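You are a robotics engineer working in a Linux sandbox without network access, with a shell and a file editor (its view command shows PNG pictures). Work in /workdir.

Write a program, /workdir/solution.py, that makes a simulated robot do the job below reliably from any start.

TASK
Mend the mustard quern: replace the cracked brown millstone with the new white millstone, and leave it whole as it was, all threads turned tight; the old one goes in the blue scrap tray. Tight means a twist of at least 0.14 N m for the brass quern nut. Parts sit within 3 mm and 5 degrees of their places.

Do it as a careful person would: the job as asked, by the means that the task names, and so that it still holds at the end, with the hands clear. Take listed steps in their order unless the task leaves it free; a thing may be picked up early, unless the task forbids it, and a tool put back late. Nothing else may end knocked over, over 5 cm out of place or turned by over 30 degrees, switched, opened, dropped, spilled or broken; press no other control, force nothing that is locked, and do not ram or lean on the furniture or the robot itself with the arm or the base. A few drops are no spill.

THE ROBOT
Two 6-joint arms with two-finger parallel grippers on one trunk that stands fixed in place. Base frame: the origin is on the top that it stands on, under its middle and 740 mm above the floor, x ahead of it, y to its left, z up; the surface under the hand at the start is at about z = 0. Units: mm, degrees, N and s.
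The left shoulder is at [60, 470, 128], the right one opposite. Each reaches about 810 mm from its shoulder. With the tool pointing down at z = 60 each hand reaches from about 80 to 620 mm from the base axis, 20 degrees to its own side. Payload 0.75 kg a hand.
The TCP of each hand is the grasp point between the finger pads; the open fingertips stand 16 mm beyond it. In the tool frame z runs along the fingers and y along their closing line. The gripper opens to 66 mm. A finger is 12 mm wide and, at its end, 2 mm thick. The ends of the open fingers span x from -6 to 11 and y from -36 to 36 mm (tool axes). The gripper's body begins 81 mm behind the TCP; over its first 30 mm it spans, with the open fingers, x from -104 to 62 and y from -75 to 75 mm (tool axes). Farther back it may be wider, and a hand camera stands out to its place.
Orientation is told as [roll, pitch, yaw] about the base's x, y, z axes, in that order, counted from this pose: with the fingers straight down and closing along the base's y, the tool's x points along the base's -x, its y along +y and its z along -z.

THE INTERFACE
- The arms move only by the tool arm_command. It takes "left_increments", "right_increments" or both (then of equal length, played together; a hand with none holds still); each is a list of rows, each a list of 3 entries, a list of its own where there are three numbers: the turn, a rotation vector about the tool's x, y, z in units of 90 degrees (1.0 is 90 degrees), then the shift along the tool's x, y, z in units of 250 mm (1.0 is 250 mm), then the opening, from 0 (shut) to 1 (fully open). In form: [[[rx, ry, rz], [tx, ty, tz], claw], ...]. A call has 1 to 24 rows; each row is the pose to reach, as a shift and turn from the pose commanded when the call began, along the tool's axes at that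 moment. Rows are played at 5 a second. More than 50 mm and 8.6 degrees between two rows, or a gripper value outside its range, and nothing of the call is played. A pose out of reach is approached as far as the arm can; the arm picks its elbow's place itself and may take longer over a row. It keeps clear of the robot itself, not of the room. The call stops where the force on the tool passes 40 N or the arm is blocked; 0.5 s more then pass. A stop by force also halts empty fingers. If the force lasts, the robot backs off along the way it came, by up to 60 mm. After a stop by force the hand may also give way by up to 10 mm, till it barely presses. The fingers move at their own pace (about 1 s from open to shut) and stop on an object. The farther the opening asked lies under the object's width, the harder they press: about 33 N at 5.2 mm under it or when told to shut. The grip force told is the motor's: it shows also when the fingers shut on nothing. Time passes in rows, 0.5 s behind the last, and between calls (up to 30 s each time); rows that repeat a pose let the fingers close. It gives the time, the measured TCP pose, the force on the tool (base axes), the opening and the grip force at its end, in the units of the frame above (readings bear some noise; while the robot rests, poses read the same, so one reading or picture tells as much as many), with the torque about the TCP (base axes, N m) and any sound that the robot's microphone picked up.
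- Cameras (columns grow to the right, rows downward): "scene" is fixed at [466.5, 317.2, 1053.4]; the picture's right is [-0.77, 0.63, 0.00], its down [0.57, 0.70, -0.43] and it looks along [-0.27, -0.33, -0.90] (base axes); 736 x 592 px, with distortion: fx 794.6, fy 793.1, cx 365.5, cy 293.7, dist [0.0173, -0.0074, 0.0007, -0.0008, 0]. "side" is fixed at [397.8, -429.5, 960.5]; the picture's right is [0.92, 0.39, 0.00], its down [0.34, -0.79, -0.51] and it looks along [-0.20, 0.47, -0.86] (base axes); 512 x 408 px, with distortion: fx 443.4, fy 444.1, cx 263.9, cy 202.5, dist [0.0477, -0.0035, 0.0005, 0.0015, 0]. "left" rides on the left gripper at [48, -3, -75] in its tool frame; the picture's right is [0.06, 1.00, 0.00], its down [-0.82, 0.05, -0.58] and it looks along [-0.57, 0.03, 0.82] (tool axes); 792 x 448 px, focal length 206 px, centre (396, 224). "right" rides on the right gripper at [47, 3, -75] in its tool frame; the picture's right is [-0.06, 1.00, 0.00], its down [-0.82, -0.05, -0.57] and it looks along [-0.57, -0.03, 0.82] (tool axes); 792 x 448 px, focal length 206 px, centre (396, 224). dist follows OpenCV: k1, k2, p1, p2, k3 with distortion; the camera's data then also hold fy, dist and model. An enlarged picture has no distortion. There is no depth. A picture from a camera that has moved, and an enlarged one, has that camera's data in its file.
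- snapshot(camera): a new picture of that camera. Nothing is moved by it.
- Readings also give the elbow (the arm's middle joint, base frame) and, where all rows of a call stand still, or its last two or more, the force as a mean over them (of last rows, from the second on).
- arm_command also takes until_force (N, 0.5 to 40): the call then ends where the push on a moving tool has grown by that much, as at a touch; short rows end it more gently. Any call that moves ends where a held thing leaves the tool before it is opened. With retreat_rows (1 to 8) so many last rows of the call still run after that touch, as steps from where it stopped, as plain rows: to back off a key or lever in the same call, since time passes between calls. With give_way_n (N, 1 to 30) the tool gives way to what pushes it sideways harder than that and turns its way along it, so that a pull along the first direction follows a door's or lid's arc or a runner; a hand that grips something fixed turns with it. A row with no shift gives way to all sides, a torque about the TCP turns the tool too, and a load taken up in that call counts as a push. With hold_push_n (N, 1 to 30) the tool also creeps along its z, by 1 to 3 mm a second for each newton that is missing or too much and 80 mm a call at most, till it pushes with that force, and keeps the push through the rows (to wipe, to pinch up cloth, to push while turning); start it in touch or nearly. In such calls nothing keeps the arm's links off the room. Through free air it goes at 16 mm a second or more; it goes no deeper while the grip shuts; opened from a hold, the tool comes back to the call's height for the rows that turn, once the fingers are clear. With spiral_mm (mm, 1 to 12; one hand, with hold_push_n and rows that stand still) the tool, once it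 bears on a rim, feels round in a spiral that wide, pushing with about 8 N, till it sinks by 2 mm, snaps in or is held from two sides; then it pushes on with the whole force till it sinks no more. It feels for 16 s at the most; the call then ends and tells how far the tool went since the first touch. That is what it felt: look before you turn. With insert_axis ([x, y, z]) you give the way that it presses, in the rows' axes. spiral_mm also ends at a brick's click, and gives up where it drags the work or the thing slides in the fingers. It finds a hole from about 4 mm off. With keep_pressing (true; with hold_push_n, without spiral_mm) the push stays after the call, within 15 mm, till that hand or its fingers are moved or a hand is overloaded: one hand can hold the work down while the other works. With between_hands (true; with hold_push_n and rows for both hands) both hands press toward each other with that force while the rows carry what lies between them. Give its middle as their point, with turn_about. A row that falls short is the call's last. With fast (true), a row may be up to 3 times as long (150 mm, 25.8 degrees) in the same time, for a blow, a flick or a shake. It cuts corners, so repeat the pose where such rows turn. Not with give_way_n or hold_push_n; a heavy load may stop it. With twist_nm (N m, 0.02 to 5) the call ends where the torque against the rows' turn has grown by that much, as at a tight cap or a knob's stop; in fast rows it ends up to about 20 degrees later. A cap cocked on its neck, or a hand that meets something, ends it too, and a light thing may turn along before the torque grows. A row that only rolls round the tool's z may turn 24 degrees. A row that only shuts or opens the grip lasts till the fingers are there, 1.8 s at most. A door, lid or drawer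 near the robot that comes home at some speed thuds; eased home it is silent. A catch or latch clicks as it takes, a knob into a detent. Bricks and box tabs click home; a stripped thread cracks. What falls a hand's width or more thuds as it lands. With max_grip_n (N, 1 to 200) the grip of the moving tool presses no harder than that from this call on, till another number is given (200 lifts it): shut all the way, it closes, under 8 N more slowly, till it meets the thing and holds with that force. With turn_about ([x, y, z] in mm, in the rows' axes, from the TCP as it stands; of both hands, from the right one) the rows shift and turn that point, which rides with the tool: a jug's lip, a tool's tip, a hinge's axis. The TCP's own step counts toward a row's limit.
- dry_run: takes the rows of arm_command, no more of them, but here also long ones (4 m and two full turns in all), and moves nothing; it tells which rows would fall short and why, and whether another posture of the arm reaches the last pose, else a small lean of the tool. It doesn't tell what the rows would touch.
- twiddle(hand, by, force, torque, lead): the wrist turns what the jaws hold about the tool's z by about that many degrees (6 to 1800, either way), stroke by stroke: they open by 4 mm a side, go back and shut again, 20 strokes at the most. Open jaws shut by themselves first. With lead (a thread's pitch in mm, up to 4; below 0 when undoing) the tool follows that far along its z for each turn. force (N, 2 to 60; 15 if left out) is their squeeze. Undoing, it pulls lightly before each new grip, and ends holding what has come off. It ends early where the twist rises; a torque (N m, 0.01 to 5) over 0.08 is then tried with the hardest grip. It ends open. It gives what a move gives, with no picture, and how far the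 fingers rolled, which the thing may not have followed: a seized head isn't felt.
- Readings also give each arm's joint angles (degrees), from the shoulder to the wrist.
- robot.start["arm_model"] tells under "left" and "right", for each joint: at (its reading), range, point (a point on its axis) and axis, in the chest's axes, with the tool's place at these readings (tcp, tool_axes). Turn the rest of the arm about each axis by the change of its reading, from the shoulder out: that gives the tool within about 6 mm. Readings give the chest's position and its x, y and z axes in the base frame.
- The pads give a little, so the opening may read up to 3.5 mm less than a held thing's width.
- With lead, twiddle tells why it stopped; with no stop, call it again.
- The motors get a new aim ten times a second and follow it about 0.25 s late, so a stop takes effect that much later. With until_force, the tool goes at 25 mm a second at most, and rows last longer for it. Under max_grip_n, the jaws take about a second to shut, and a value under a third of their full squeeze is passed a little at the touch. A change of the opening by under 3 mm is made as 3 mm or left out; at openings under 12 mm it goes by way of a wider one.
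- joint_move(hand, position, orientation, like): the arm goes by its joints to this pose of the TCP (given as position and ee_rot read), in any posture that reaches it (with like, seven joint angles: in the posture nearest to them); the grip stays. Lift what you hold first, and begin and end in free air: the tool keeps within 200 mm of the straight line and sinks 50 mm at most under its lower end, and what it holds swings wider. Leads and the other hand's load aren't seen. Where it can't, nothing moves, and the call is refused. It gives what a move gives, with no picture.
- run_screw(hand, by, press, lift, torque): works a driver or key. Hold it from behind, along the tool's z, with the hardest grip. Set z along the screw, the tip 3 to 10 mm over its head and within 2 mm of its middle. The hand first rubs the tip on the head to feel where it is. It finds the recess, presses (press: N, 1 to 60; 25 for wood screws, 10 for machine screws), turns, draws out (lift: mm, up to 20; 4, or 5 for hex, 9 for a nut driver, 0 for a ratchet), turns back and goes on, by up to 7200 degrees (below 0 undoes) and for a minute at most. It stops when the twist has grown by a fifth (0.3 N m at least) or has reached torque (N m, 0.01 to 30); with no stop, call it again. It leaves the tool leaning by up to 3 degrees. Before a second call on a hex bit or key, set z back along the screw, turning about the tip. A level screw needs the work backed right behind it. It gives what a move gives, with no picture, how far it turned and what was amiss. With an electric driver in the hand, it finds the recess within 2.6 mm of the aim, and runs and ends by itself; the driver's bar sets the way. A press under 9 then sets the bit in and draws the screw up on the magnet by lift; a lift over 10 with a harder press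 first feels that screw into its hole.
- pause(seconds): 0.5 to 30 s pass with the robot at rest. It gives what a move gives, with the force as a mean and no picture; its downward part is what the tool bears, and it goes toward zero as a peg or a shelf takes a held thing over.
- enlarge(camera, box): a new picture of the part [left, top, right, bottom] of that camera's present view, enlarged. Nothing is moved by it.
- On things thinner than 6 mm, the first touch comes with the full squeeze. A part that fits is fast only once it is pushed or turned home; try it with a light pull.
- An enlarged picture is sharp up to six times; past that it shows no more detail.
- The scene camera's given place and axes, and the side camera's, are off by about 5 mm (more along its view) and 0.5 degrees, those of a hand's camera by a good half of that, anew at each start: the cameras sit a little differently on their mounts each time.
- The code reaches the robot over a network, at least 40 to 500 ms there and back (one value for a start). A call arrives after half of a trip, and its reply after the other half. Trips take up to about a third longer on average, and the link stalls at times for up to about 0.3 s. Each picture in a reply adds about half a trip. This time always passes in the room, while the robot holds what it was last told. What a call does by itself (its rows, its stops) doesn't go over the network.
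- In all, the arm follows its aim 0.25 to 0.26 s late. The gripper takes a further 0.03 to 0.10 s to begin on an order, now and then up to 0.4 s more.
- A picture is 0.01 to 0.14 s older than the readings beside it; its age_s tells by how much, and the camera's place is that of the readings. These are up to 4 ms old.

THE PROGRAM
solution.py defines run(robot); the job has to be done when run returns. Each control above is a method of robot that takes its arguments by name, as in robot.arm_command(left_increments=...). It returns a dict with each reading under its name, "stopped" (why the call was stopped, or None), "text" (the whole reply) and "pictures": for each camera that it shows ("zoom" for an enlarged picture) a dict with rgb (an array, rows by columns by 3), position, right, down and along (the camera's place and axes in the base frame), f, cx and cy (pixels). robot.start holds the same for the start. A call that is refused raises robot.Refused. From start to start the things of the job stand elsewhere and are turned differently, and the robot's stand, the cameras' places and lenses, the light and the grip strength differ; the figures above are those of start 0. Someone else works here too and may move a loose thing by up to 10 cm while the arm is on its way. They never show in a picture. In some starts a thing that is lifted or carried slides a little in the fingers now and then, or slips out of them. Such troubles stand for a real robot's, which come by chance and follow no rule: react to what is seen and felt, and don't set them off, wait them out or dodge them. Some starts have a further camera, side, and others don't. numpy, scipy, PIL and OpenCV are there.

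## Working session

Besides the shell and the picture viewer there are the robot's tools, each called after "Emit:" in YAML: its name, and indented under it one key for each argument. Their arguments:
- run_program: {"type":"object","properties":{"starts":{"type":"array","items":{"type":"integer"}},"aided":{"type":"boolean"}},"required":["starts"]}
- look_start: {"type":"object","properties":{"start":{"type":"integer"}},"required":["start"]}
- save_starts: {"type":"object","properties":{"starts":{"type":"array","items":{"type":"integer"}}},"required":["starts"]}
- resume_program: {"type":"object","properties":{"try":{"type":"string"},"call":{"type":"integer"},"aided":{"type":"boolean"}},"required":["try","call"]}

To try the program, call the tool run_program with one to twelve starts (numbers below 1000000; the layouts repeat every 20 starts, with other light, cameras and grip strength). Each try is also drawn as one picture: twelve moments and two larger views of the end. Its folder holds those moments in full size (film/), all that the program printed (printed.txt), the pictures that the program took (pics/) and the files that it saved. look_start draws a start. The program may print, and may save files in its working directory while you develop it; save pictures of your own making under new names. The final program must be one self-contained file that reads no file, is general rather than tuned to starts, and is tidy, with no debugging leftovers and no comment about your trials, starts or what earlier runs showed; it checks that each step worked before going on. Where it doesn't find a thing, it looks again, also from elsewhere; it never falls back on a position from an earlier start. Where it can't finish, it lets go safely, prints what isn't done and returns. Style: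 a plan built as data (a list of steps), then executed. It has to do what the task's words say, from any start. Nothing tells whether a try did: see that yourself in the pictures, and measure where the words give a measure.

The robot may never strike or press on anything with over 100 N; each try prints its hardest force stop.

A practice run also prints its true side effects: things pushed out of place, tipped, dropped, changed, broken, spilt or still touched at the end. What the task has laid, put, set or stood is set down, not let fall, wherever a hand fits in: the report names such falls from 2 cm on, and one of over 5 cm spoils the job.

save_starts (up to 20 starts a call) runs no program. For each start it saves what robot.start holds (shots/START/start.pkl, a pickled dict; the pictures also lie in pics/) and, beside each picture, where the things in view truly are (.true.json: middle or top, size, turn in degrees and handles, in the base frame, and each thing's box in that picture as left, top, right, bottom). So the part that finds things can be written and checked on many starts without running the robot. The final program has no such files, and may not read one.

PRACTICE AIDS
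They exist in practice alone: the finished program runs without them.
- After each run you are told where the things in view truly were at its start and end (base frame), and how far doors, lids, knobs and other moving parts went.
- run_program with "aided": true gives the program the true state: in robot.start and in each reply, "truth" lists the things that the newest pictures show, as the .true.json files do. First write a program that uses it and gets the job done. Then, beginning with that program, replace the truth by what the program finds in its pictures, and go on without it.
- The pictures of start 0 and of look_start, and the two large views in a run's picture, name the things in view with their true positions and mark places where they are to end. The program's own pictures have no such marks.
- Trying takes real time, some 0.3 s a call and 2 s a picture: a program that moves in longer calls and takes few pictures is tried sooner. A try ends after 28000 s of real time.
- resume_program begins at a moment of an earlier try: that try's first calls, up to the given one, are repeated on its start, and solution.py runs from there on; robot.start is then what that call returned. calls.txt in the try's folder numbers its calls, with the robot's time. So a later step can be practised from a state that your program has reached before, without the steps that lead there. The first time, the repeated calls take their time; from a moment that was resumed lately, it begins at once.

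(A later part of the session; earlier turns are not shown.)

```bash
cd /workdir; cat dev/h_job.py | head -420
```

```text
# ---------------------------------------------------------------- the parts

SPINDLE, THREAD, PITCH, TWIST = 136.0, 133.5, 1.25, 0.25
REACH = np.array([-150.0, -480.0]), np.array([540.0, 480.0])
SLIDES = [pose(), pose(6 * Z), *(pose(10 * Z, turn(angle * Y)) @ pose(-10 * Z) for angle in (-9, 9))]


class Part:
    """A loose thing: what it looks like, how it is held, and where it is.

    least: the fit of its pattern from which it counts as found; stances: the frames in which it may rest on the table;
    seat: the height of its foot on the quern; entry: the height of its foot where it meets what guides it there;
    holds: tool poses in its own frame; openings: of the fingers to come, to hold, and as read while holding;
    period: the turn after which it looks the same; load: its weight, in millstones;
    falls: more stances, told by their outline alone;
    rightings: gives the ways to right it when tipped, each a list of (tool pose, opening on the way to it).
    """

    def __init__(self, name, shape, pattern, least, stances=(pose(),), seat=0.0, entry=SPINDLE, holds=(),
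                 openings=(0, 0, 0), period=0.0, load=0.0, falls=(), rightings=None):
        self.name, self.shape, self.pattern, self.least, self.stances = name, shape, pattern, least, stances
        self.seat, self.entry, self.holds, self.period, self.load = seat, entry, holds, period, load
        self.opening, self.squeeze, self.width = openings
        self.falls, self.rightings = falls, rightings
        self.hull = np.vstack([(0, 0, 0), *(circle(shape.radius, height, spacing=20)[0] for height in (0, shape.height))])
        self.frame, self.mounted, self.dropped, self.has_fallen, self.inverted = None, False, False, False, False

    @property
    def place(self):
        return self.frame[:3, 3]

    @property
    def yaw(self):
        return bearing(self.frame[:3, 0])

    @property
    def tipped(self):
        return self.inverted or tilt_of(self.frame) > 15

    @property
    def post(self):
        points = carry(self.frame, self.hull)
        middle = points[:, :2].mean(0)
        return (*middle, norm(points[:, :2] - middle, axis=1).max(), points[:, 2].max())

    def freedom(self, shift, rise, tilt, yaw):
        return [shift, shift, rise, tilt, tilt, yaw if self.period or tilt else 0]


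def holds_from_above(height, yaws=range(0, 360, 15), offset=0.0, lean=0.0):
    """Tool poses round a part's axis, which passes the offset along the tool's x; a lean adds to the reach."""
    return [pointing_down(Z * height, yaw) @ pose(axes=turn(-lean * Y)) @ pose(-offset * X) for yaw in yaws]


def wheel_rightings(frame):
    """Ways to right a wheel that has tipped onto its rim: the shut fingers draw its raised side outward."""
    low = unit(frame[:3, 2] * [1, 1, 0])
    raised = bearing(-low @ frame[:3, :3])
    angle = max(raised + np.arange(-35, 36, 5),
                key=lambda angle: min(abs(wrap(angle, 120)), abs(wrap(angle)) - 15, 35) - 0.3 * abs(angle - raised))
    start = carry(frame, WHEEL.RIM * heading(angle) + WHEEL.LEVEL * Z) + 15 * low + 4 * Z
    end = np.array([*(start - 33 * low)[:2], 54])
    places = start + 28 * Z, *(np.linspace(start, end, 4) - np.outer([0, 2, 2, 0], Z))
    return [[(pointing_down(place, yaw) @ pose(-4 * X), 0) for place in places] for yaw in range(0, 360, 15)]


def nut_rightings(frame):
    """Ways to tilt a nut with the fingers: from its rim onto a face, or from one face over its rim onto the other."""
    def tilt(yaw, first, last, start=13.5, end=16.5, depth=6.5):
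        return [(pointing_down([*carry(frame, 7 * Z)[:2], level], yaw) @ pose(axes=turn(lean * Y)) @ pose([-4, 0, -depth]),
                 opening)
                for level, lean, opening in ((start + 28, first, 46), (start, first, 46), (24, first, 0), (24, last, 0),
                                             (end, last, 0), (end + 8, last, 46))]

    if tilt_of(frame) < 45:
        return [tilt(yaw, 33, -52, 7, 15, 13.5) + tilt(yaw, 25, -25) for yaw in range(0, 360, 15)]
    return [tilt(bearing(sense * frame[:3, 2]), *leans)
            for sense in (1, -1) for leans in ((25, -25), (-25, 25), (10, -40), (-40, 10))]


def make_parts():
    """The nut, the wheel and the stones are gripped by their hubs, the cover from inside its neck."""
    stone = dict(seat=48, openings=(48, 0, 27), period=60, load=1,
                 holds=holds_from_above(44.5, offset=2.5) + holds_from_above(46.5, offset=-0.7, lean=25))
    return {
        "nut": Part("brass nut", NUT, NUT_PATTERN, 0.5, seat=126, holds=holds_from_above(18.5), openings=(40, 0, 26),
                    load=0.1, falls=ON_RIM, rightings=nut_rightings),
        "wheel": Part("hand wheel", WHEEL, WHEEL_PATTERN, 0.35, [pose(), *TIPPED], seat=90,
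                      holds=holds_from_above(35, (60, 180, 300), -2), openings=(44, 0, 27.5), period=360, load=0.3,
                      rightings=wheel_rightings),
        "cover": Part("cover", COVER, COVER_PATTERN, 0.55, seat=35, entry=74, holds=holds_from_above(72, offset=2.5),
                      openings=(15, 66, 24.5), load=0.35),
        "old stone": Part("cracked millstone", STONE, BROWN_PATTERN, 0.55, **stone),
        "new stone": Part("white millstone", STONE, WHITE_PATTERN, 0.55, **stone),
        "tray": Part("scrap tray", TRAY, TRAY_PATTERN, 0.45, [upright((0, 0, 0), yaw) for yaw in range(0, 180, 12)],
                     period=180),
    }


# ---------------------------------------------------------------- the workshop

class Workshop:
    """The robot, and what it knows about the table and the things on it."""

    HOVER, TURNING, GENTLY, SURE = 50.0, 36.0, 2.2, 0.15

    def __init__(self, robot):
        self.robot, self.table, self.parts = robot, TableMap(), make_parts()
        self.arms = [Arm(robot, side, self.table) for side in ("left", "right")]
        self.room = Room(self.arms)
        self.cameras = [camera for camera in ("scene", "side") if camera in robot.start["pictures"]]
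        self.scene = self.bare = self.quern = None
        self.yaws, self.resting, self.eases = {}, set(), {}

    # ---- what is where

    def holder(self, part):
        return next((arm for arm in self.arms if arm.part is part), None)

    def standing(self, but=None):
        return [part for part in self.parts.values() if part is not but and part.frame is not None and not self.holder(part)]

    def on_quern(self, height, yaw=0.0):
        return upright(self.quern[:3, 3] + height * Z, yaw)

    def height_of(self, frame):
        return frame[2, 3] - self.quern[2, 3]

    def off_axis(self, frame):
        return norm(frame[:2, 3] - self.quern[:2, 3])

    def seats_of(self, part):
        """The frames in which a part sits on the quern as it did."""
        return [self.on_quern(part.seat, self.yaws.get(part.shape, 0.0) + extra)
                for extra in np.arange(0, 360, 45 if part.shape is NUT else part.period or 360)]

    def posts(self, work=None):
        """The things on the table as posts, but for those at the place where a hand is to work.

        Till the table has been seen, anything may stand anywhere.
        """
        if self.bare is None:
            return [(0, 0, 2000, Leaflet.HEIGHT)]
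        posts = [part.post for part in self.standing()]
        if self.quern is not None:
            posts += [(*self.quern[:2, 3], radius, top) for radius, top in ((82, 35), (105, 28), (51, 48), (5, SPINDLE))]
        return [post for post in posts if work is None or norm(work[:2, 3] - post[:2]) > post[2]]

    def neighbours(self, part):
        """The shapes that may hide some of a part."""
        near = [(other.shape, other.frame) for other in self.standing(part) if norm(other.place - part.place) < 170]
        return near + [(BASE, self.quern)]

    # ---- looking

    def picture(self, camera="scene", box=None):
        """A picture of a fixed camera, or a part of it, with what the arms hide marked."""
        if box is None:
            view = View(self.robot.snapshot(camera=camera)["pictures"][camera])
        else:
            view = View(self.robot.enlarge(camera=camera, box=box)["pictures"]["zoom"])
        for arm in self.arms:
            joints, cube = arm.chain.solve(arm.angles)[1], block(*[(-36, 36)] * 3)
            for link in ((1, 2), (2, 4), (4, 5)):
                view.hide((joints[link, None] + cube).reshape(-1, 3))
            for points in (HAND[HAND[:, 0] > -26], HAND[HAND[:, 0] < -26]):
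                view.hide(carry(arm.tool, points))
            if arm.part:
                view.hide(carry(arm.held, arm.part.hull))
        keep_view(view)  # DEV
        return view

    def spot(self, part, view, span=None):
        """Look for a part by its colours, near its last place or everywhere.

        Returns its likeliest frame, and by how much the fit is better than needed.
        """
        low, high = REACH if span is None else (part.place[:2] - span, part.place[:2] + span)
        frame, fit = find_pattern(view, part.pattern, [pose(part.seat * Z)] if part.mounted else part.stances, low, high)
        log('  spot', part.name, frame[:3, 3], tilt_of(frame), fit)  # DEV
        if part.shape is TRAY:
            frame = fit_outline(TRAY, frame, [view], part.freedom(6, 0, 0, 7), reach=8)[0]
        elif part.frame is not None and not part.tipped and not tilt_of(frame):
            frame = upright(frame[:3, 3], part.yaw)
        return frame, fit - part.least

    def glance(self):
        """Follow the loose things in a new picture of the scene camera."""
        view = self.picture()
        self.eases.clear()
        for part in self.standing():
            if not part.mounted:
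                frame, margin = self.spot(part, view, 130)
                if margin > self.SURE and norm(frame[:3, 3] - part.place) > 8:
                    part.frame = frame

    def lookouts(self):
        """Pictures of the whole table: from the fixed cameras with the arms aside, then from the hands."""
        self.withdraw()
        for camera in self.cameras:
            yield self.picture(camera)
        for x, y, yaw in ((290, 280, 0), (220, 130, 70), (90, 260, -60), (330, 400, 120), (60, 240, 110)):
            for arm in self.arms:
                arm.claw = arm.claw if arm.part else 1.0
                with suppress(Trouble):
                    self.go(arm, pointing_down([x, arm.sign * y, 250], bearing([x - 60, arm.sign * (y - 470)]) + arm.sign * yaw))
                    yield arm.look()

    def search(self, part):
        """Find a part, looking from one place after another till it is seen for sure; else take the best find."""
        finds = []
        for view in self.lookouts():
            finds.append(self.spot(part, view))
            if finds[-1][1] > self.SURE:
                break
        frame, margin = max(finds, key=lambda find: find[1])
        if margin < 0:
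            raise Trouble(f"the {part.name} is nowhere to be seen")
        part.frame = frame

    def find_knob(self, arm, frame, views, known):
        """A wheel's frame turned to the spoke that bears the knob; while that is in doubt, the hand looks again."""
        sense = np.sign(arm.angles[5] or 1)
        for _ in range(3):
            signs = knob_signs(views, frame) + [0.6 * known, 0, 0]
            log('  knob', signs)  # DEV
            if np.diff(np.sort(signs))[-1] > 0.4:
                break
            with suppress(Trouble):
                self.go(arm, moved(arm.tool, vector=50 * sense * Z))
            views = views + [arm.look()]
        return frame @ upright((0, 0, 0), 120 * np.argmax(signs))

    def examine(self, arm, part):
        """Measure a standing part with the hand camera. Returns whether it was seen."""
        view = arm.look()
        spotted, margin = (None, -1) if part.mounted else self.spot(part, view, 130)
        frame = part.frame if margin < 0 else spotted
        freedom = part.freedom(5, 5 if part.mounted or part.shape is STONE else 0.5, 6 if tilt_of(frame) > 15 else 0, 5)
        frame, share = measure(part.shape, frame, [view], freedom, self.neighbours(part), 6)
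        log('  examine', part.name, frame[:3, 3], bearing(frame[:3, 0]), tilt_of(frame), share)  # DEV
        if part.falls and share < 0.8 and not part.mounted:
            middle = carry(frame, part.shape.height / 2 * Z) * [1, 1, 0]
            fits = [fit_outline(part.shape, moved(fall, middle), [view], [6, 6, 0.5, 1, 1, 7], self.neighbours(part), 6)
                    for fall in part.falls]
            fallen, best = max(fits, key=lambda fit: fit[1])
            log('  fallen?', fallen[:3, 3], bearing(fallen[:3, 2]), best)  # DEV
            if best > max(0.75, share + 0.1):
                frame, share = fallen, best
        if share < (0.75 if margin < 0 and not part.mounted else 0.55):
            return False
        shift, vector = gap(part.frame, frame)
        part.frame = frame
        if part.shape is WHEEL:
            part.frame = self.find_knob(arm, frame, [view], not part.dropped and norm(shift) < 8 and norm(vector) < 20)
        part.dropped = False
        return True

    # ---- getting about

    def rest(self, arm):
        if arm.side not in self.resting:
            self.travel(arm, arm.home)
            self.resting.add(arm.side)

    def go(self, arm, goal):
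        """Travel to a pose, with the other arm out of the way."""
        for other in self.arms:
            if other is not arm:
                self.rest(other)
        self.resting.discard(arm.side)
        self.travel(arm, goal)

    def travel(self, arm, goal):
        self.eases.clear()
        arrived = arm.follow(self.room.route(arm, goal, self.posts()))
        self.check_grip(arm)
        if not arrived:
            raise Trouble(f"the {arm.side} arm was stopped on its way")

    def rise_from(self, frame):
        """How far a part has to be lifted from a place before it is free."""
        return max(self.HOVER, SPINDLE + 15 - self.height_of(frame)) if self.off_axis(frame) < 10 else self.HOVER

    def ease(self, arm, part, frame, hold):
        key = (arm.side, part.load, *np.round(frame @ hold, 2).ravel())
        if key not in self.eases:
            self.eases[key] = self.room.ease(arm, frame @ hold, self.rise_from(frame), part.load, self.posts(frame))
        return self.eases[key]

    def easiest(self, arms, part, frames, holds):
        """The easiest of some arms, frames of a part and holds on it, as (ease, arm, frame, hold); None if none will do."""
        found = [(self.ease(arm, part, frame, hold), arm, frame, hold) for arm, frame, hold in product(arms, frames, holds)]
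        return max((entry for entry in found if entry[0] is not None), key=lambda entry: entry[0], default=None)

    # ---- picking up

    def check_grip(self, arm):
        part = arm.part
        if part and abs(arm.width - part.width) > 5:
            part.mounted, part.dropped, part.has_fallen = self.off_axis(arm.held) < 6, True, True
            place = self.on_quern(part.seat)[:3, 3] if part.mounted else arm.held[:3, 3] * [1, 1, 0]
            part.frame, arm.part = upright(place, bearing(arm.held[:3, 0])), None
            arm.grip(part.opening)
            raise Trouble(f"the {part.name} slipped out of the fingers")

    def measure_in_hand(self, arm):
        """See how the part sits in the fingers, where it may have slid or swung. Returns whether it was seen."""
        self.check_grip(arm)
        part, views, best = arm.part, [arm.look()], 0.55
        if part.shape is NUT:
            views.append(arm.close_up(views[0], carry(arm.held, part.hull)))
        for in_hand in [change @ arm.in_hand for change in SLIDES]:
            frame, share = measure(part.shape, arm.tool @ in_hand, views[-1:], [3, 3, 4, 4, 4, 4 if part.period else 0], reach=5)
            log('  in hand', part.name, (inverse(arm.tool) @ frame)[:3, 3], turn_of(frame @ inverse(upright((0, 0, 0), bearing(frame[:3, 0])))), share)  # DEV
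            if share > best:
                arm.in_hand, best = inverse(arm.tool) @ frame, share
            if best > 0.78:
                break
        return best > 0.55

    def takers(self, part, goals):
        """The arms and holds with which a part can be put at one of the goals, as easiest() gives them."""
        holds = part.holds[::2] if len(part.holds) > 3 else part.holds
        return [entry for entry in (self.easiest([arm], part, goals, [hold]) for arm, hold in product(self.arms, holds)) if entry]

    def choose_hold(self, part, goals):
        """The arm and hold for picking a part up, if possible such that it can go straight to a goal."""
        both = [(self.ease(arm, part, part.frame, hold), there, arm, hold) for there, arm, _, hold in self.takers(part, goals)]
        found = [(here + there, arm, hold) for here, there, arm, hold in both if here is not None]
        if found:
            return max(found, key=lambda entry: entry[0] + 15 * (entry[1].side not in self.resting))[1:]
        entry = self.easiest(self.arms, part, [part.frame], part.holds)
        if entry is None:
            part.dropped = not part.mounted
            raise Trouble(f"no hand can get at the {part.name}")
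        return entry[1], entry[3]

    def set_upright(self, part):
        """Right a part that has tipped over."""
        def ease(arm, way):
            eases = [self.room.ease(arm, tool, self.HOVER, 0, self.posts(part.frame)) for tool, _ in way[1::3]]
            return -np.inf if None in eases else min(eases)

        def change(way):
            return max(norm(gap(old, new)) for (old, _), (new, _) in zip(planned, way))

        arm, planned = max(product(self.arms, part.rightings(part.frame)), key=lambda entry: ease(*entry))
        if ease(arm, planned) == -np.inf:
            raise Trouble(f"no hand can get at the tipped {part.name}")
        arm.claw = part.opening / arm.OPENING
        self.go(arm, moved(planned[0][0], 25 * Z))
        if not self.examine(arm, part):
            return self.search(part)
        way = min(part.rightings(part.frame), key=change) if part.tipped else None
        if way is None or change(way) > 40:
            return
        for tool, opening in way:
            if opening / arm.OPENING != arm.claw:
                arm.grip(opening)
            if not arm.settle(tool, 2, 2, step=5):
                break
            tell(arm, 'righting'); truth(self.robot, only='wheel nut')  # DEV
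        arm.move(moved(arm.tool, self.HOVER * Z), step=10)
        part.frame, part.inverted = upright(part.place * [1, 1, 0], part.yaw), False

    def approach(self, part, goals):
        """Bring an open hand over a part, following it if it has been moved. Returns the arm and the hold."""
        if part.dropped and not part.mounted:
            self.search(part)
        for _ in range(8):
            if part.tipped:
                self.set_upright(part)
                continue
            arm, hold = self.choose_hold(part, goals)
            arm.claw = part.opening / arm.OPENING
            self.go(arm, moved(part.frame @ hold, self.HOVER * Z))
            if self.examine(arm, part):
                hold = min(part.holds, key=lambda hold: norm(gap(arm.tool, part.frame @ hold)[1]))
                shift, vector = gap(arm.tool, moved(part.frame @ hold, self.HOVER * Z))
                if norm(shift) < 25 and norm(vector) < 12 and arm.calibration.sightings > 2:
                    return arm, hold
            elif part.dropped or not part.mounted:
                part.mounted = False
                self.search(part)
        raise Trouble(f"the hand did not get to the {part.name}")

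    def reach_for(self, arm, part, hold):
        """Lower the open fingers round a part, and see that it is still there."""
        for height, tolerance, step in ((20, 1.5, 16), (0, 1.0, 6)):
            before = part.frame
            if not arm.settle(moved(part.frame @ hold, height * Z), tolerance, 2, step=step):
                raise Trouble(f"the hand met something at the {part.name}")
            frame, share = fit_outline(part.shape, before, [arm.look(height > 0)], part.freedom(2, 0.5, 0, 3),
                                       self.neighbours(part))
            log('  reach', part.name, frame[:3, 3], share)  # DEV
            if share < 0.55 or norm(gap(before, frame)[0]) > 3.5:
                raise Trouble(f"the {part.name} has been moved")
            part.frame = frame

    def lift(self, arm, part):
        """Lift the part that the fingers have shut on till it is free."""
        arm.part, arm.in_hand = part, inverse(arm.tool) @ part.frame
        rise, part.mounted = self.rise_from(part.frame) if part.mounted else 30, False
        lifted = arm.move(moved(arm.tool, rise * Z), step=14)
        self.check_grip(arm)
        if not lifted or not self.measure_in_hand(arm):
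            raise Trouble(f"the {part.name} did not come up as it should")

    def pick(self, part, goals):
        arm, hold = self.approach(part, goals)
        self.reach_for(arm, part, hold)
        arm.grip(part.squeeze)
        tell(arm, 'gripped'); truth(self.robot)  # DEV
        if abs(arm.width - part.width) > 4:
            arm.grip(part.opening)
            raise Trouble(f"the fingers missed the {part.name}")
        self.lift(arm, part)
```

```bash
cd /workdir; cat dev/h_job.py | tail -n +421; cat dev/z_plan.py
```

```text
        return arm

    # ---- putting down

    def let_go(self, arm, level, mounted=False):
        part, frame = arm.part, arm.held
        tell(arm, 'letting go'); truth(self.robot)  # DEV
        arm.grip(part.opening)
        part.frame = upright([*frame[:2, 3], level], bearing(frame[:3, 0]))
        arm.part, part.mounted = None, mounted
        arm.move(moved(arm.tool, self.HOVER * Z), step=14)

    def is_ready(self, arm, goal, tray):
        """Whether the pictures show what should lie at the held part's goal: the tray if given, or the bare table."""
        view = arm.look(locate=False)
        view.hide(carry(arm.held, arm.part.hull * [1.05, 1.05, 1]))
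        if tray:
            misfits = tray_misfit(view, tray.frame), tray_misfit(self.picture(), tray.frame)
            log('  tray misfit', np.array(misfits))  # DEV
            return misfits[0] < 0.12 and misfits[1] < 0.25
        share = share_of(view, "table", goal[:3, 3], arm.part.shape.radius + 12)
        log('  surface', share)  # DEV
        return share > 0.8

    def set_down(self, arm, goal, tray=None):
        """Put the held part on the table or in a tray. Returns False, still holding it, if that is not ready for it."""
        level = goal[2, 3]
        self.go(arm, moved(goal, 48 * Z) @ inverse(arm.in_hand))
        self.measure_in_hand(arm)
        if not self.is_ready(arm, goal, tray):
            return False
        lowest = carry(goal @ inverse(arm.in_hand), FINGERTIPS)[:, 2].min()
        goal = moved(goal, max(0, level + 1.5 - lowest) * Z)
        for height, step in ((12, 8), (-2.5, self.GENTLY)):
            arm.move(moved(goal, height * Z) @ inverse(arm.in_hand), step=step, learn=height > 0)
            self.check_grip(arm)
        if arm.held[2, 3] > goal[2, 3] + 9:
            return False
        self.let_go(arm, level)
        return True

    def free_spot(self, arm, takers):
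        """A frame on the bare table for the held part, with room round it and well within the reach of a taker."""
        part, hold = arm.part, inverse(arm.in_hand)
        spots, bare = (values[self.bare[1] > part.shape.radius + 10] for values in self.bare)
        room = self.room.distance(arm, spots + 5 * Z, self.posts()) - part.shape.radius
        stretch = np.min([norm((spots - taker.chain.shoulder)[:, :2], axis=1) for _, taker, _, _ in takers], axis=0)
        cost = (norm((spots - arm.tool[:3, 3])[:, :2], axis=1) + 2.5 * np.maximum(0, 70 - room)
                + 1.5 * np.maximum(0, 40 + part.shape.radius - bare) + 2 * np.maximum(0, stretch - 440)
                + 8 * np.maximum(0, stretch - 530) + 2 * np.maximum(0, 240 - norm(spots, axis=1)))
        for index in np.argsort(np.where(room > 20, cost, np.inf))[:int((room > 20).sum())]:
            near = [entry for entry in takers if norm(spots[index] - entry[1].chain.shoulder) < entry[1].chain.reach + 60]
            if not near or norm(spots[index] - arm.chain.shoulder) > arm.chain.reach + 60:
                continue
            frames = [upright(spots[index], yaw) for yaw in range(0, 360, 30)]
            found = [(self.ease(arm, part, frame, hold), frame) for frame in frames]
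            for ease, frame in sorted((entry for entry in found if entry[0] is not None), key=lambda entry: -entry[0]):
                if ease > 10 and any(self.ease(taker, part, frame, other) is not None for _, taker, _, other in near):
                    log('  spot chosen', frame[:3, 3], room[index], ease)  # DEV
                    return frame
        raise Trouble(f"there is no free spot for the {part.name}")

    def lay_aside(self, arm, goals):
        """Put the held part on a free spot from which a hand can take it to one of the goals."""
        part = arm.part
        self.glance()
        takers = self.takers(part, goals) if goals else [(0, arm, None, inverse(arm.in_hand))]
        if not takers:
            raise Trouble(f"no hand can take the {part.name} to its place")
        frame = self.free_spot(arm, takers)
        try:
            if not self.set_down(arm, frame):
                raise Trouble(f"the spot for the {part.name} is taken")
        except Trouble:
            self.bare[1][norm(self.bare[0] - frame[:3, 3], axis=1) < 70] = 0
            raise
        if not self.examine(arm, part):
            self.search(part)

    def bring(self, part, goals):
        """Get a part into a hand that can take it to one of the goals. Returns the arm and that goal."""
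        for _ in range(3):
            arm = self.holder(part) or self.pick(part, goals)
            entry = self.easiest([arm], part, goals, [inverse(arm.in_hand)])
            if entry:
                return arm, entry[2]
            self.lay_aside(arm, goals)
        raise Trouble(f"no hand can take the {part.name} to its place")

    # ---- the spindle

    def aim(self, arm, yaw):
        """Hold a part just over its guide on the spindle. Returns the tool's pose for any height of the part."""
        def tool_at(height):
            return self.on_quern(height, yaw) @ inverse(arm.in_hand)

        self.go(arm, tool_at(SPINDLE + 16))
        self.measure_in_hand(arm)
        arm.move(tool_at(arm.part.entry + 10), step=12)
        arm.settle(tool_at(arm.part.entry + 4), 0.6, 6, step=3)
        self.check_grip(arm)
        tell(arm, 'over'); truth(self.robot)  # DEV
        return tool_at

    def lower(self, arm, tool_at, height, enough, step=GENTLY):
        """Lower the held part toward a height, rubbing it round where it catches. Returns whether it got low enough."""
        for radius in (0, 3, 5):
            if radius:
                caught = self.height_of(arm.held)
                if arm.adrift:
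                    arm.move(tool_at(caught + 15), step=6)
                    arm.move(tool_at(caught + 1), step=self.GENTLY, learn=False)
                arm.spiral(tool_at(caught - 4), radius)
            arm.move(tool_at(height), step=step, learn=False)
            self.check_grip(arm)
            if self.height_of(arm.held) > enough:
                self.measure_in_hand(arm)
            tell(arm, 'lowered %.1f' % self.height_of(arm.held)); truth(self.robot)  # DEV
            if self.height_of(arm.held) < enough:
                return True
        return False

    def swing(self, arm, height):
        """The widest range of yaws through which a hand can roll over the spindle."""
        place, posts = self.on_quern(height)[:3, 3], self.posts(self.quern)
        middle = bearing(place - arm.chain.shoulder)
        runs, run = [], []
        for yaw in middle + np.arange(-150, 151, 10):
            angles = arm.posture(pointing_down(place, yaw))
            run = run + [yaw] if angles is not None and self.room.clearance(arm, angles, posts) > 14 else []
            runs.append(run)
        run = max(runs, key=len)
        if len(run) < 7:
            return None
        spare = max(0, run[-1] - run[0] - 220) / 2
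        return run[0] + spare, run[-1] - spare

    def turner(self):
        """The arm that turns the nut best, and its range of yaws."""
        found = [(self.swing(arm, SPINDLE + self.HOVER + 20), arm) for arm in self.arms]
        found = [(norm(self.quern[:3, 3] - arm.chain.shoulder), arm, *yaws) for yaws, arm in found if yaws]
        if not found:
            raise Trouble("no hand can turn the nut")
        return min(found, key=lambda entry: entry[0])[1:]

    def nut_height(self, arm, nut):
        """Look at the nut from above and take its height from its size and place in the picture."""
        view = arm.look()
        frame, share = fit_outline(NUT, nut.frame, [view], [0.7, 0.7, 6, 0, 0, 0], reach=7)
        log('  nut seen', frame[:3, 3] - self.quern[:3, 3], nut.place[2] - self.quern[2, 3], share)  # DEV
        if share < 0.55:
            raise Trouble("the nut is not on the spindle")
        return self.height_of(frame)

    def come_over_nut(self, arm, nut, yaw):
        arm.claw = self.TURNING / arm.OPENING
        self.go(arm, pointing_down(nut.place + 45 * Z, yaw))
        self.nut_height(arm, nut)

    def stroke(self, arm, nut, start, end, **options):
        """Grip the nut and turn it from one yaw to another. Returns False where the twist stopped that."""
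        arm.settle(pointing_down(nut.place + 20 * Z, start), 1.3, 2, step=8)
        before = arm.angles[5]
        through = arm.roll(end - start, 0, **options)
        if abs(arm.width - nut.width) > 4:
            arm.grip(self.TURNING)
            raise Trouble("the fingers missed the nut")
        height = self.height_of(nut.frame) + PITCH * (before - arm.angles[5]) / 360
        nut.frame = self.on_quern(np.clip(height, nut.seat, THREAD))
        return through

    def comes_off(self, arm, slack=0.0):
        """Pull at the gripped nut till it rises or the pull is felt; if the thread holds it, ease off again."""
        home, height = arm.sent, arm.tool[2, 3]
        for pull in (8, 13):
            arm.play([moved(home, (pull + slack) * Z)] * 2)
            tell(arm, 'pulled %.1f' % (arm.tool[2, 3] - height)); truth(self.robot, only='nut wheel')  # DEV
            if arm.tool[2, 3] > height + 4:
                return True
            if arm.force[2] < -10:
                break
        arm.play([moved(home, slack * Z)])
        return False

    def nip_up(self, arm, friction):
        """Turn the gripped nut on in small steps till the twist is reached. Returns the highest twist felt."""
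        felt = []
        while len(felt) < 18 and max(felt, default=0) < TWIST:
            arm.play([arm.sent @ pose(axes=turn(2 * Z))] * 5)
            felt.append(arm.torque[2] - friction)
        log('  nip', friction, np.array(felt)); truth(self.robot, only='nut wheel')  # DEV
        return max(felt)

    # ---- the steps of the plan

    def look_over(self):
        """Map the table and find the quern, the new stone, the tray and the leaflet."""
        self.withdraw()
        self.scene = scene = self.picture()
        width, height = (int(size) // 2 for size in scene.size)
        for left in (0, width):
            for top in (0, height):
                self.table.add(self.picture(box=[left, top, left + width, top + height]))
        found = [find_leaflet(scene, *zone) for zone in (([-350, -400], [-80, 400]), ([330, -400], [750, 400]))]
        self.room.leaflets = [frame for frame, fit in found if fit >= np.clip(max(fit for _, fit in found), 0.35, 0.6)]
        bare, points, _ = plan_view(scene, colour_maps(scene)["table"], 0, *REACH, 4.0)
        room = 4 * cv2.distanceTransform(np.pad(bare > 0.5, 1).astype(np.uint8), cv2.DIST_L2, 5)[1:-1, 1:-1]
        self.bare = points[::5, ::5].reshape(-1, 3), room[::5, ::5].ravel()
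        self.parts["wheel"].mounted = True
        for part in (self.parts[name] for name in ("wheel", "new stone", "tray")):
            part.frame, margin = self.spot(part, scene)
            if margin < self.SURE:
                part.frame = None
                self.search(part)
        self.quern = upright(self.parts["wheel"].place * [1, 1, 0])
        for part in (self.parts[name] for name in ("nut", "wheel", "cover", "old stone")):
            part.frame, part.mounted = self.on_quern(part.seat), True

    def measure_quern(self):
        """Calibrate the working arm and measure the spindle's place and the wheel's turn from several sides."""
        arm, first, last = self.turner()
        nut, wheel = self.parts["nut"], self.parts["wheel"]
        inward = unit((arm.chain.shoulder - self.quern[:3, 3]) * [1, 1, 0])
        views = []
        for back, height, yaw in ((130, 240, (first + last) / 2), (0, 215, last), (0, 190, (first + last) / 2), (0, 185, first)):
            self.go(arm, pointing_down(self.quern[:3, 3] + back * inward + height * Z, yaw))
            views.append(arm.look())
        if arm.calibration.sightings < 3:
            raise Trouble("the hand camera cannot make out the table")
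        top, share = fit_outline(NUT, nut.frame, views[1:], [5, 5, 1, 0, 0, 0], reach=7)
        frame = moved(top, (wheel.seat - nut.seat) * Z)
        frame = self.find_knob(arm, frame @ upright((0, 0, 0), spoke_turn(views, frame)), [self.scene, *views], False)
        frame, other = fit_outline(WHEEL, frame, views[1:], [1, 1, 2, 0, 0, 3], [(NUT, top)])
        log('  quern', top[:3, 3], share, frame[:3, 3], bearing(frame[:3, 0]), other, first, last)  # DEV
        if min(share, other) < 0.55:
            raise Trouble("the quern does not look as it should")
        self.quern = upright([*top[:2, 3], (top[2, 3] - nut.seat + frame[2, 3] - wheel.seat) / 2])
        self.yaws[WHEEL] = bearing(frame[:3, 0])
        for part in self.standing():
            if part.mounted:
                part.frame = self.seats_of(part)[0]

    def undo(self, nut):
        """Unscrew the nut stroke by stroke, till a light pull lifts it."""
        if not nut.mounted or nut.dropped:
            return
        arm, first, last = self.turner()
        self.come_over_nut(arm, nut, first)
        for _ in range(int(3600 / (last - first))):
            self.stroke(arm, nut, first, last)
            in_hand = inverse(arm.tool) @ nut.frame
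            if self.comes_off(arm):
                nut.frame = arm.tool @ in_hand
                return self.lift(arm, nut)
            arm.roll(first - last, self.TURNING)
        raise Trouble("the nut does not come off")

    def take_off(self, part):
        """Take a part off the quern and lay it on the table."""
        arm = self.holder(part)
        if arm or part.mounted or part.dropped:
            self.lay_aside(arm or self.pick(part, self.seats_of(part)), self.seats_of(part))

    def scrap(self, stone):
        """Take the old stone off and set it in the tray."""
        tray = self.parts["tray"]

        def places():
            return [upright([*tray.place[:2], TRAY.FLOOR], yaw) for yaw in range(0, 360, 30)]

        if STONE not in self.yaws:
            self.approach(stone, places())
            self.yaws[STONE] = stone.yaw
        for _ in range(4):
            self.bring(stone, places())
            self.glance()
            arm, goal = self.bring(stone, places())
            if self.set_down(arm, goal, tray):
                break
            self.search(tray)
        else:
            raise Trouble("the stone does not go into the tray")
        if not self.examine(arm, stone) or norm(stone.place - goal[:3, 3]) > 15:
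            raise Trouble("the stone does not lie in the tray")

    def mount(self, part):
        """Slide a part down the spindle onto its seat."""
        arm, seat = self.bring(part, self.seats_of(part))
        tool_at = self.aim(arm, bearing(seat[:3, 0]))
        for height, enough, step in ((part.entry - 8, part.entry - 3, self.GENTLY), (part.seat + 7, part.seat + 13, 3.5)):
            if not self.lower(arm, tool_at, height, enough, step):
                raise Trouble(f"the {part.name} did not go on")
        if part.shape is STONE:
            self.measure_in_hand(arm)
        if not self.lower(arm, tool_at, part.seat - 3, part.seat + 3):
            raise Trouble(f"the {part.name} did not go down to its seat")
        self.let_go(arm, seat[2, 3], True)
        seen = self.examine(arm, part)
        shift, vector = gap(seat, part.frame)
        if not seen or norm(shift[:2]) > 2.8 or shift[2] > 3.5 or part.shape is WHEEL and norm(vector) > 4:
            raise Trouble(f"the {part.name} does not sit as it should")

    def start_nut(self, nut):
        """Press the nut on the spindle's tip and turn it till the thread holds it.

        The thread takes it one way up only, so one that has fallen and is not taken has to be turned over.
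        """
        arm, _ = self.bring(nut, self.seats_of(nut))
        yaws = self.swing(arm, SPINDLE + 35)
        if yaws is None:
            raise Trouble("the hand has no room to turn the nut")
        first, last = yaws
        tool_at = self.aim(arm, last - bearing(-arm.in_hand[0, :3]))
        self.lower(arm, tool_at, THREAD - 4, THREAD + 1.6)
        arm.roll(first - last, 0, 15, twist_nm=0.2)
        self.check_grip(arm)
        if self.comes_off(arm, 3):
            if nut.has_fallen:
                self.lay_aside(arm, self.seats_of(nut))
                nut.inverted = True
            raise Trouble("the thread did not take the nut")
        arm.grip(self.TURNING)
        nut.frame = self.on_quern(THREAD - PITCH * (last - first) / 360)
        arm.part, nut.mounted = None, True

    def tighten(self, nut):
        """Run the nut down and turn it tight."""
        arm, first, last = self.turner()
        self.come_over_nut(arm, nut, last)
        wound, running = arm.angles[5], []
        for _ in range(int(3600 / (last - first))):
            through = self.stroke(arm, nut, last, first, pace=12, twist_nm=0.12)
            tell(arm, 'stroke'); truth(self.robot, only='nut wheel')  # DEV
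            if through:
                running.append(arm.torque[2])
            elif self.nip_up(arm, np.clip(np.median(running or [0.05]), 0, 0.12)) > 0.8 * TWIST:
                break
            arm.roll(arm.angles[5] - wound, self.TURNING)
        else:
            raise Trouble("the nut does not get tight")
        arm.grip(self.TURNING)
        arm.move(moved(arm.tool, 30 * Z), step=14)
        if self.nut_height(arm, nut) > nut.seat + 3.5:
            raise Trouble("the nut is tight, but not down on the wheel")

    def withdraw(self):
        for arm in self.arms:
            self.rest(arm)

    def give_up(self):
        """Put down what is held, on a free spot or else where it is, and take the hands away."""
        for arm in self.arms:
            for _ in range(2):
                with suppress(Exception):
                    if arm.part:
                        self.lay_aside(arm, [])
            with suppress(Exception):
                if arm.part:
                    arm.move(moved(arm.tool, -arm.held[2, 3] * Z), step=self.GENTLY, learn=False, until_force=20)
                    self.let_go(arm, arm.held[2, 3])
            with suppress(Exception):
                self.rest(arm)


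# ---------------------------------------------------------------- the plan

ATTEMPTS = 8


def make_plan():
    """The job as a list of (what is done, the Workshop's method, the part it is done to)."""
    return [
        ("look over the table", Workshop.look_over, None),
        ("measure the quern", Workshop.measure_quern, None),
        ("unscrew the nut", Workshop.undo, "nut"),
        ("lay the nut aside", Workshop.take_off, "nut"),
        ("take the hand wheel off", Workshop.take_off, "wheel"),
        ("take the cover off", Workshop.take_off, "cover"),
        ("put the cracked millstone in the scrap tray", Workshop.scrap, "old stone"),
        ("put the white millstone on", Workshop.mount, "new stone"),
        ("put the cover back", Workshop.mount, "cover"),
        ("put the hand wheel back", Workshop.mount, "wheel"),
        ("start the nut on its thread", Workshop.start_nut, "nut"),
        ("turn the nut tight", Workshop.tighten, "nut"),
        ("take the hands away", Workshop.withdraw, None),
    ]


def carry_out(shop, title, action, name):
    """Do one step, trying again where it goes wrong. Returns whether it was done."""
    log('#####', title)  # DEV
    for _ in range(ATTEMPTS):
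        try:
            action(shop, *([shop.parts[name]] if name else []))
            return True
        except Exception as trouble:
            log('!!! TROUBLE', trouble, '' if isinstance(trouble, Trouble) else __import__('traceback').format_exc()); truth(shop.robot, True)  # DEV
            save_state((shop, shop.number), shop.robot, f'c{shop.robot.n}')  # DEV
            print(f"{title}: {trouble}")
    return False


def run(robot):
    robot = Counted(robot); state = resumed(robot)  # DEV
    shop, plan = Workshop(robot), make_plan()  # FINAL
    shop, plan = state[0] if state else Workshop(robot), make_plan()  # DEV
    for number, step in enumerate(plan):
        if state and number < state[1]: continue  # DEV
        shop.number = number  # DEV
        if not carry_out(shop, *step):
            shop.give_up()
            print("Not done:", "; ".join(title for title, _, _ in plan[number:]))
            return
        truth(robot); save_state((shop, number + 1), robot, number + 1)  # DEV
    print("The quern is mended.")
```

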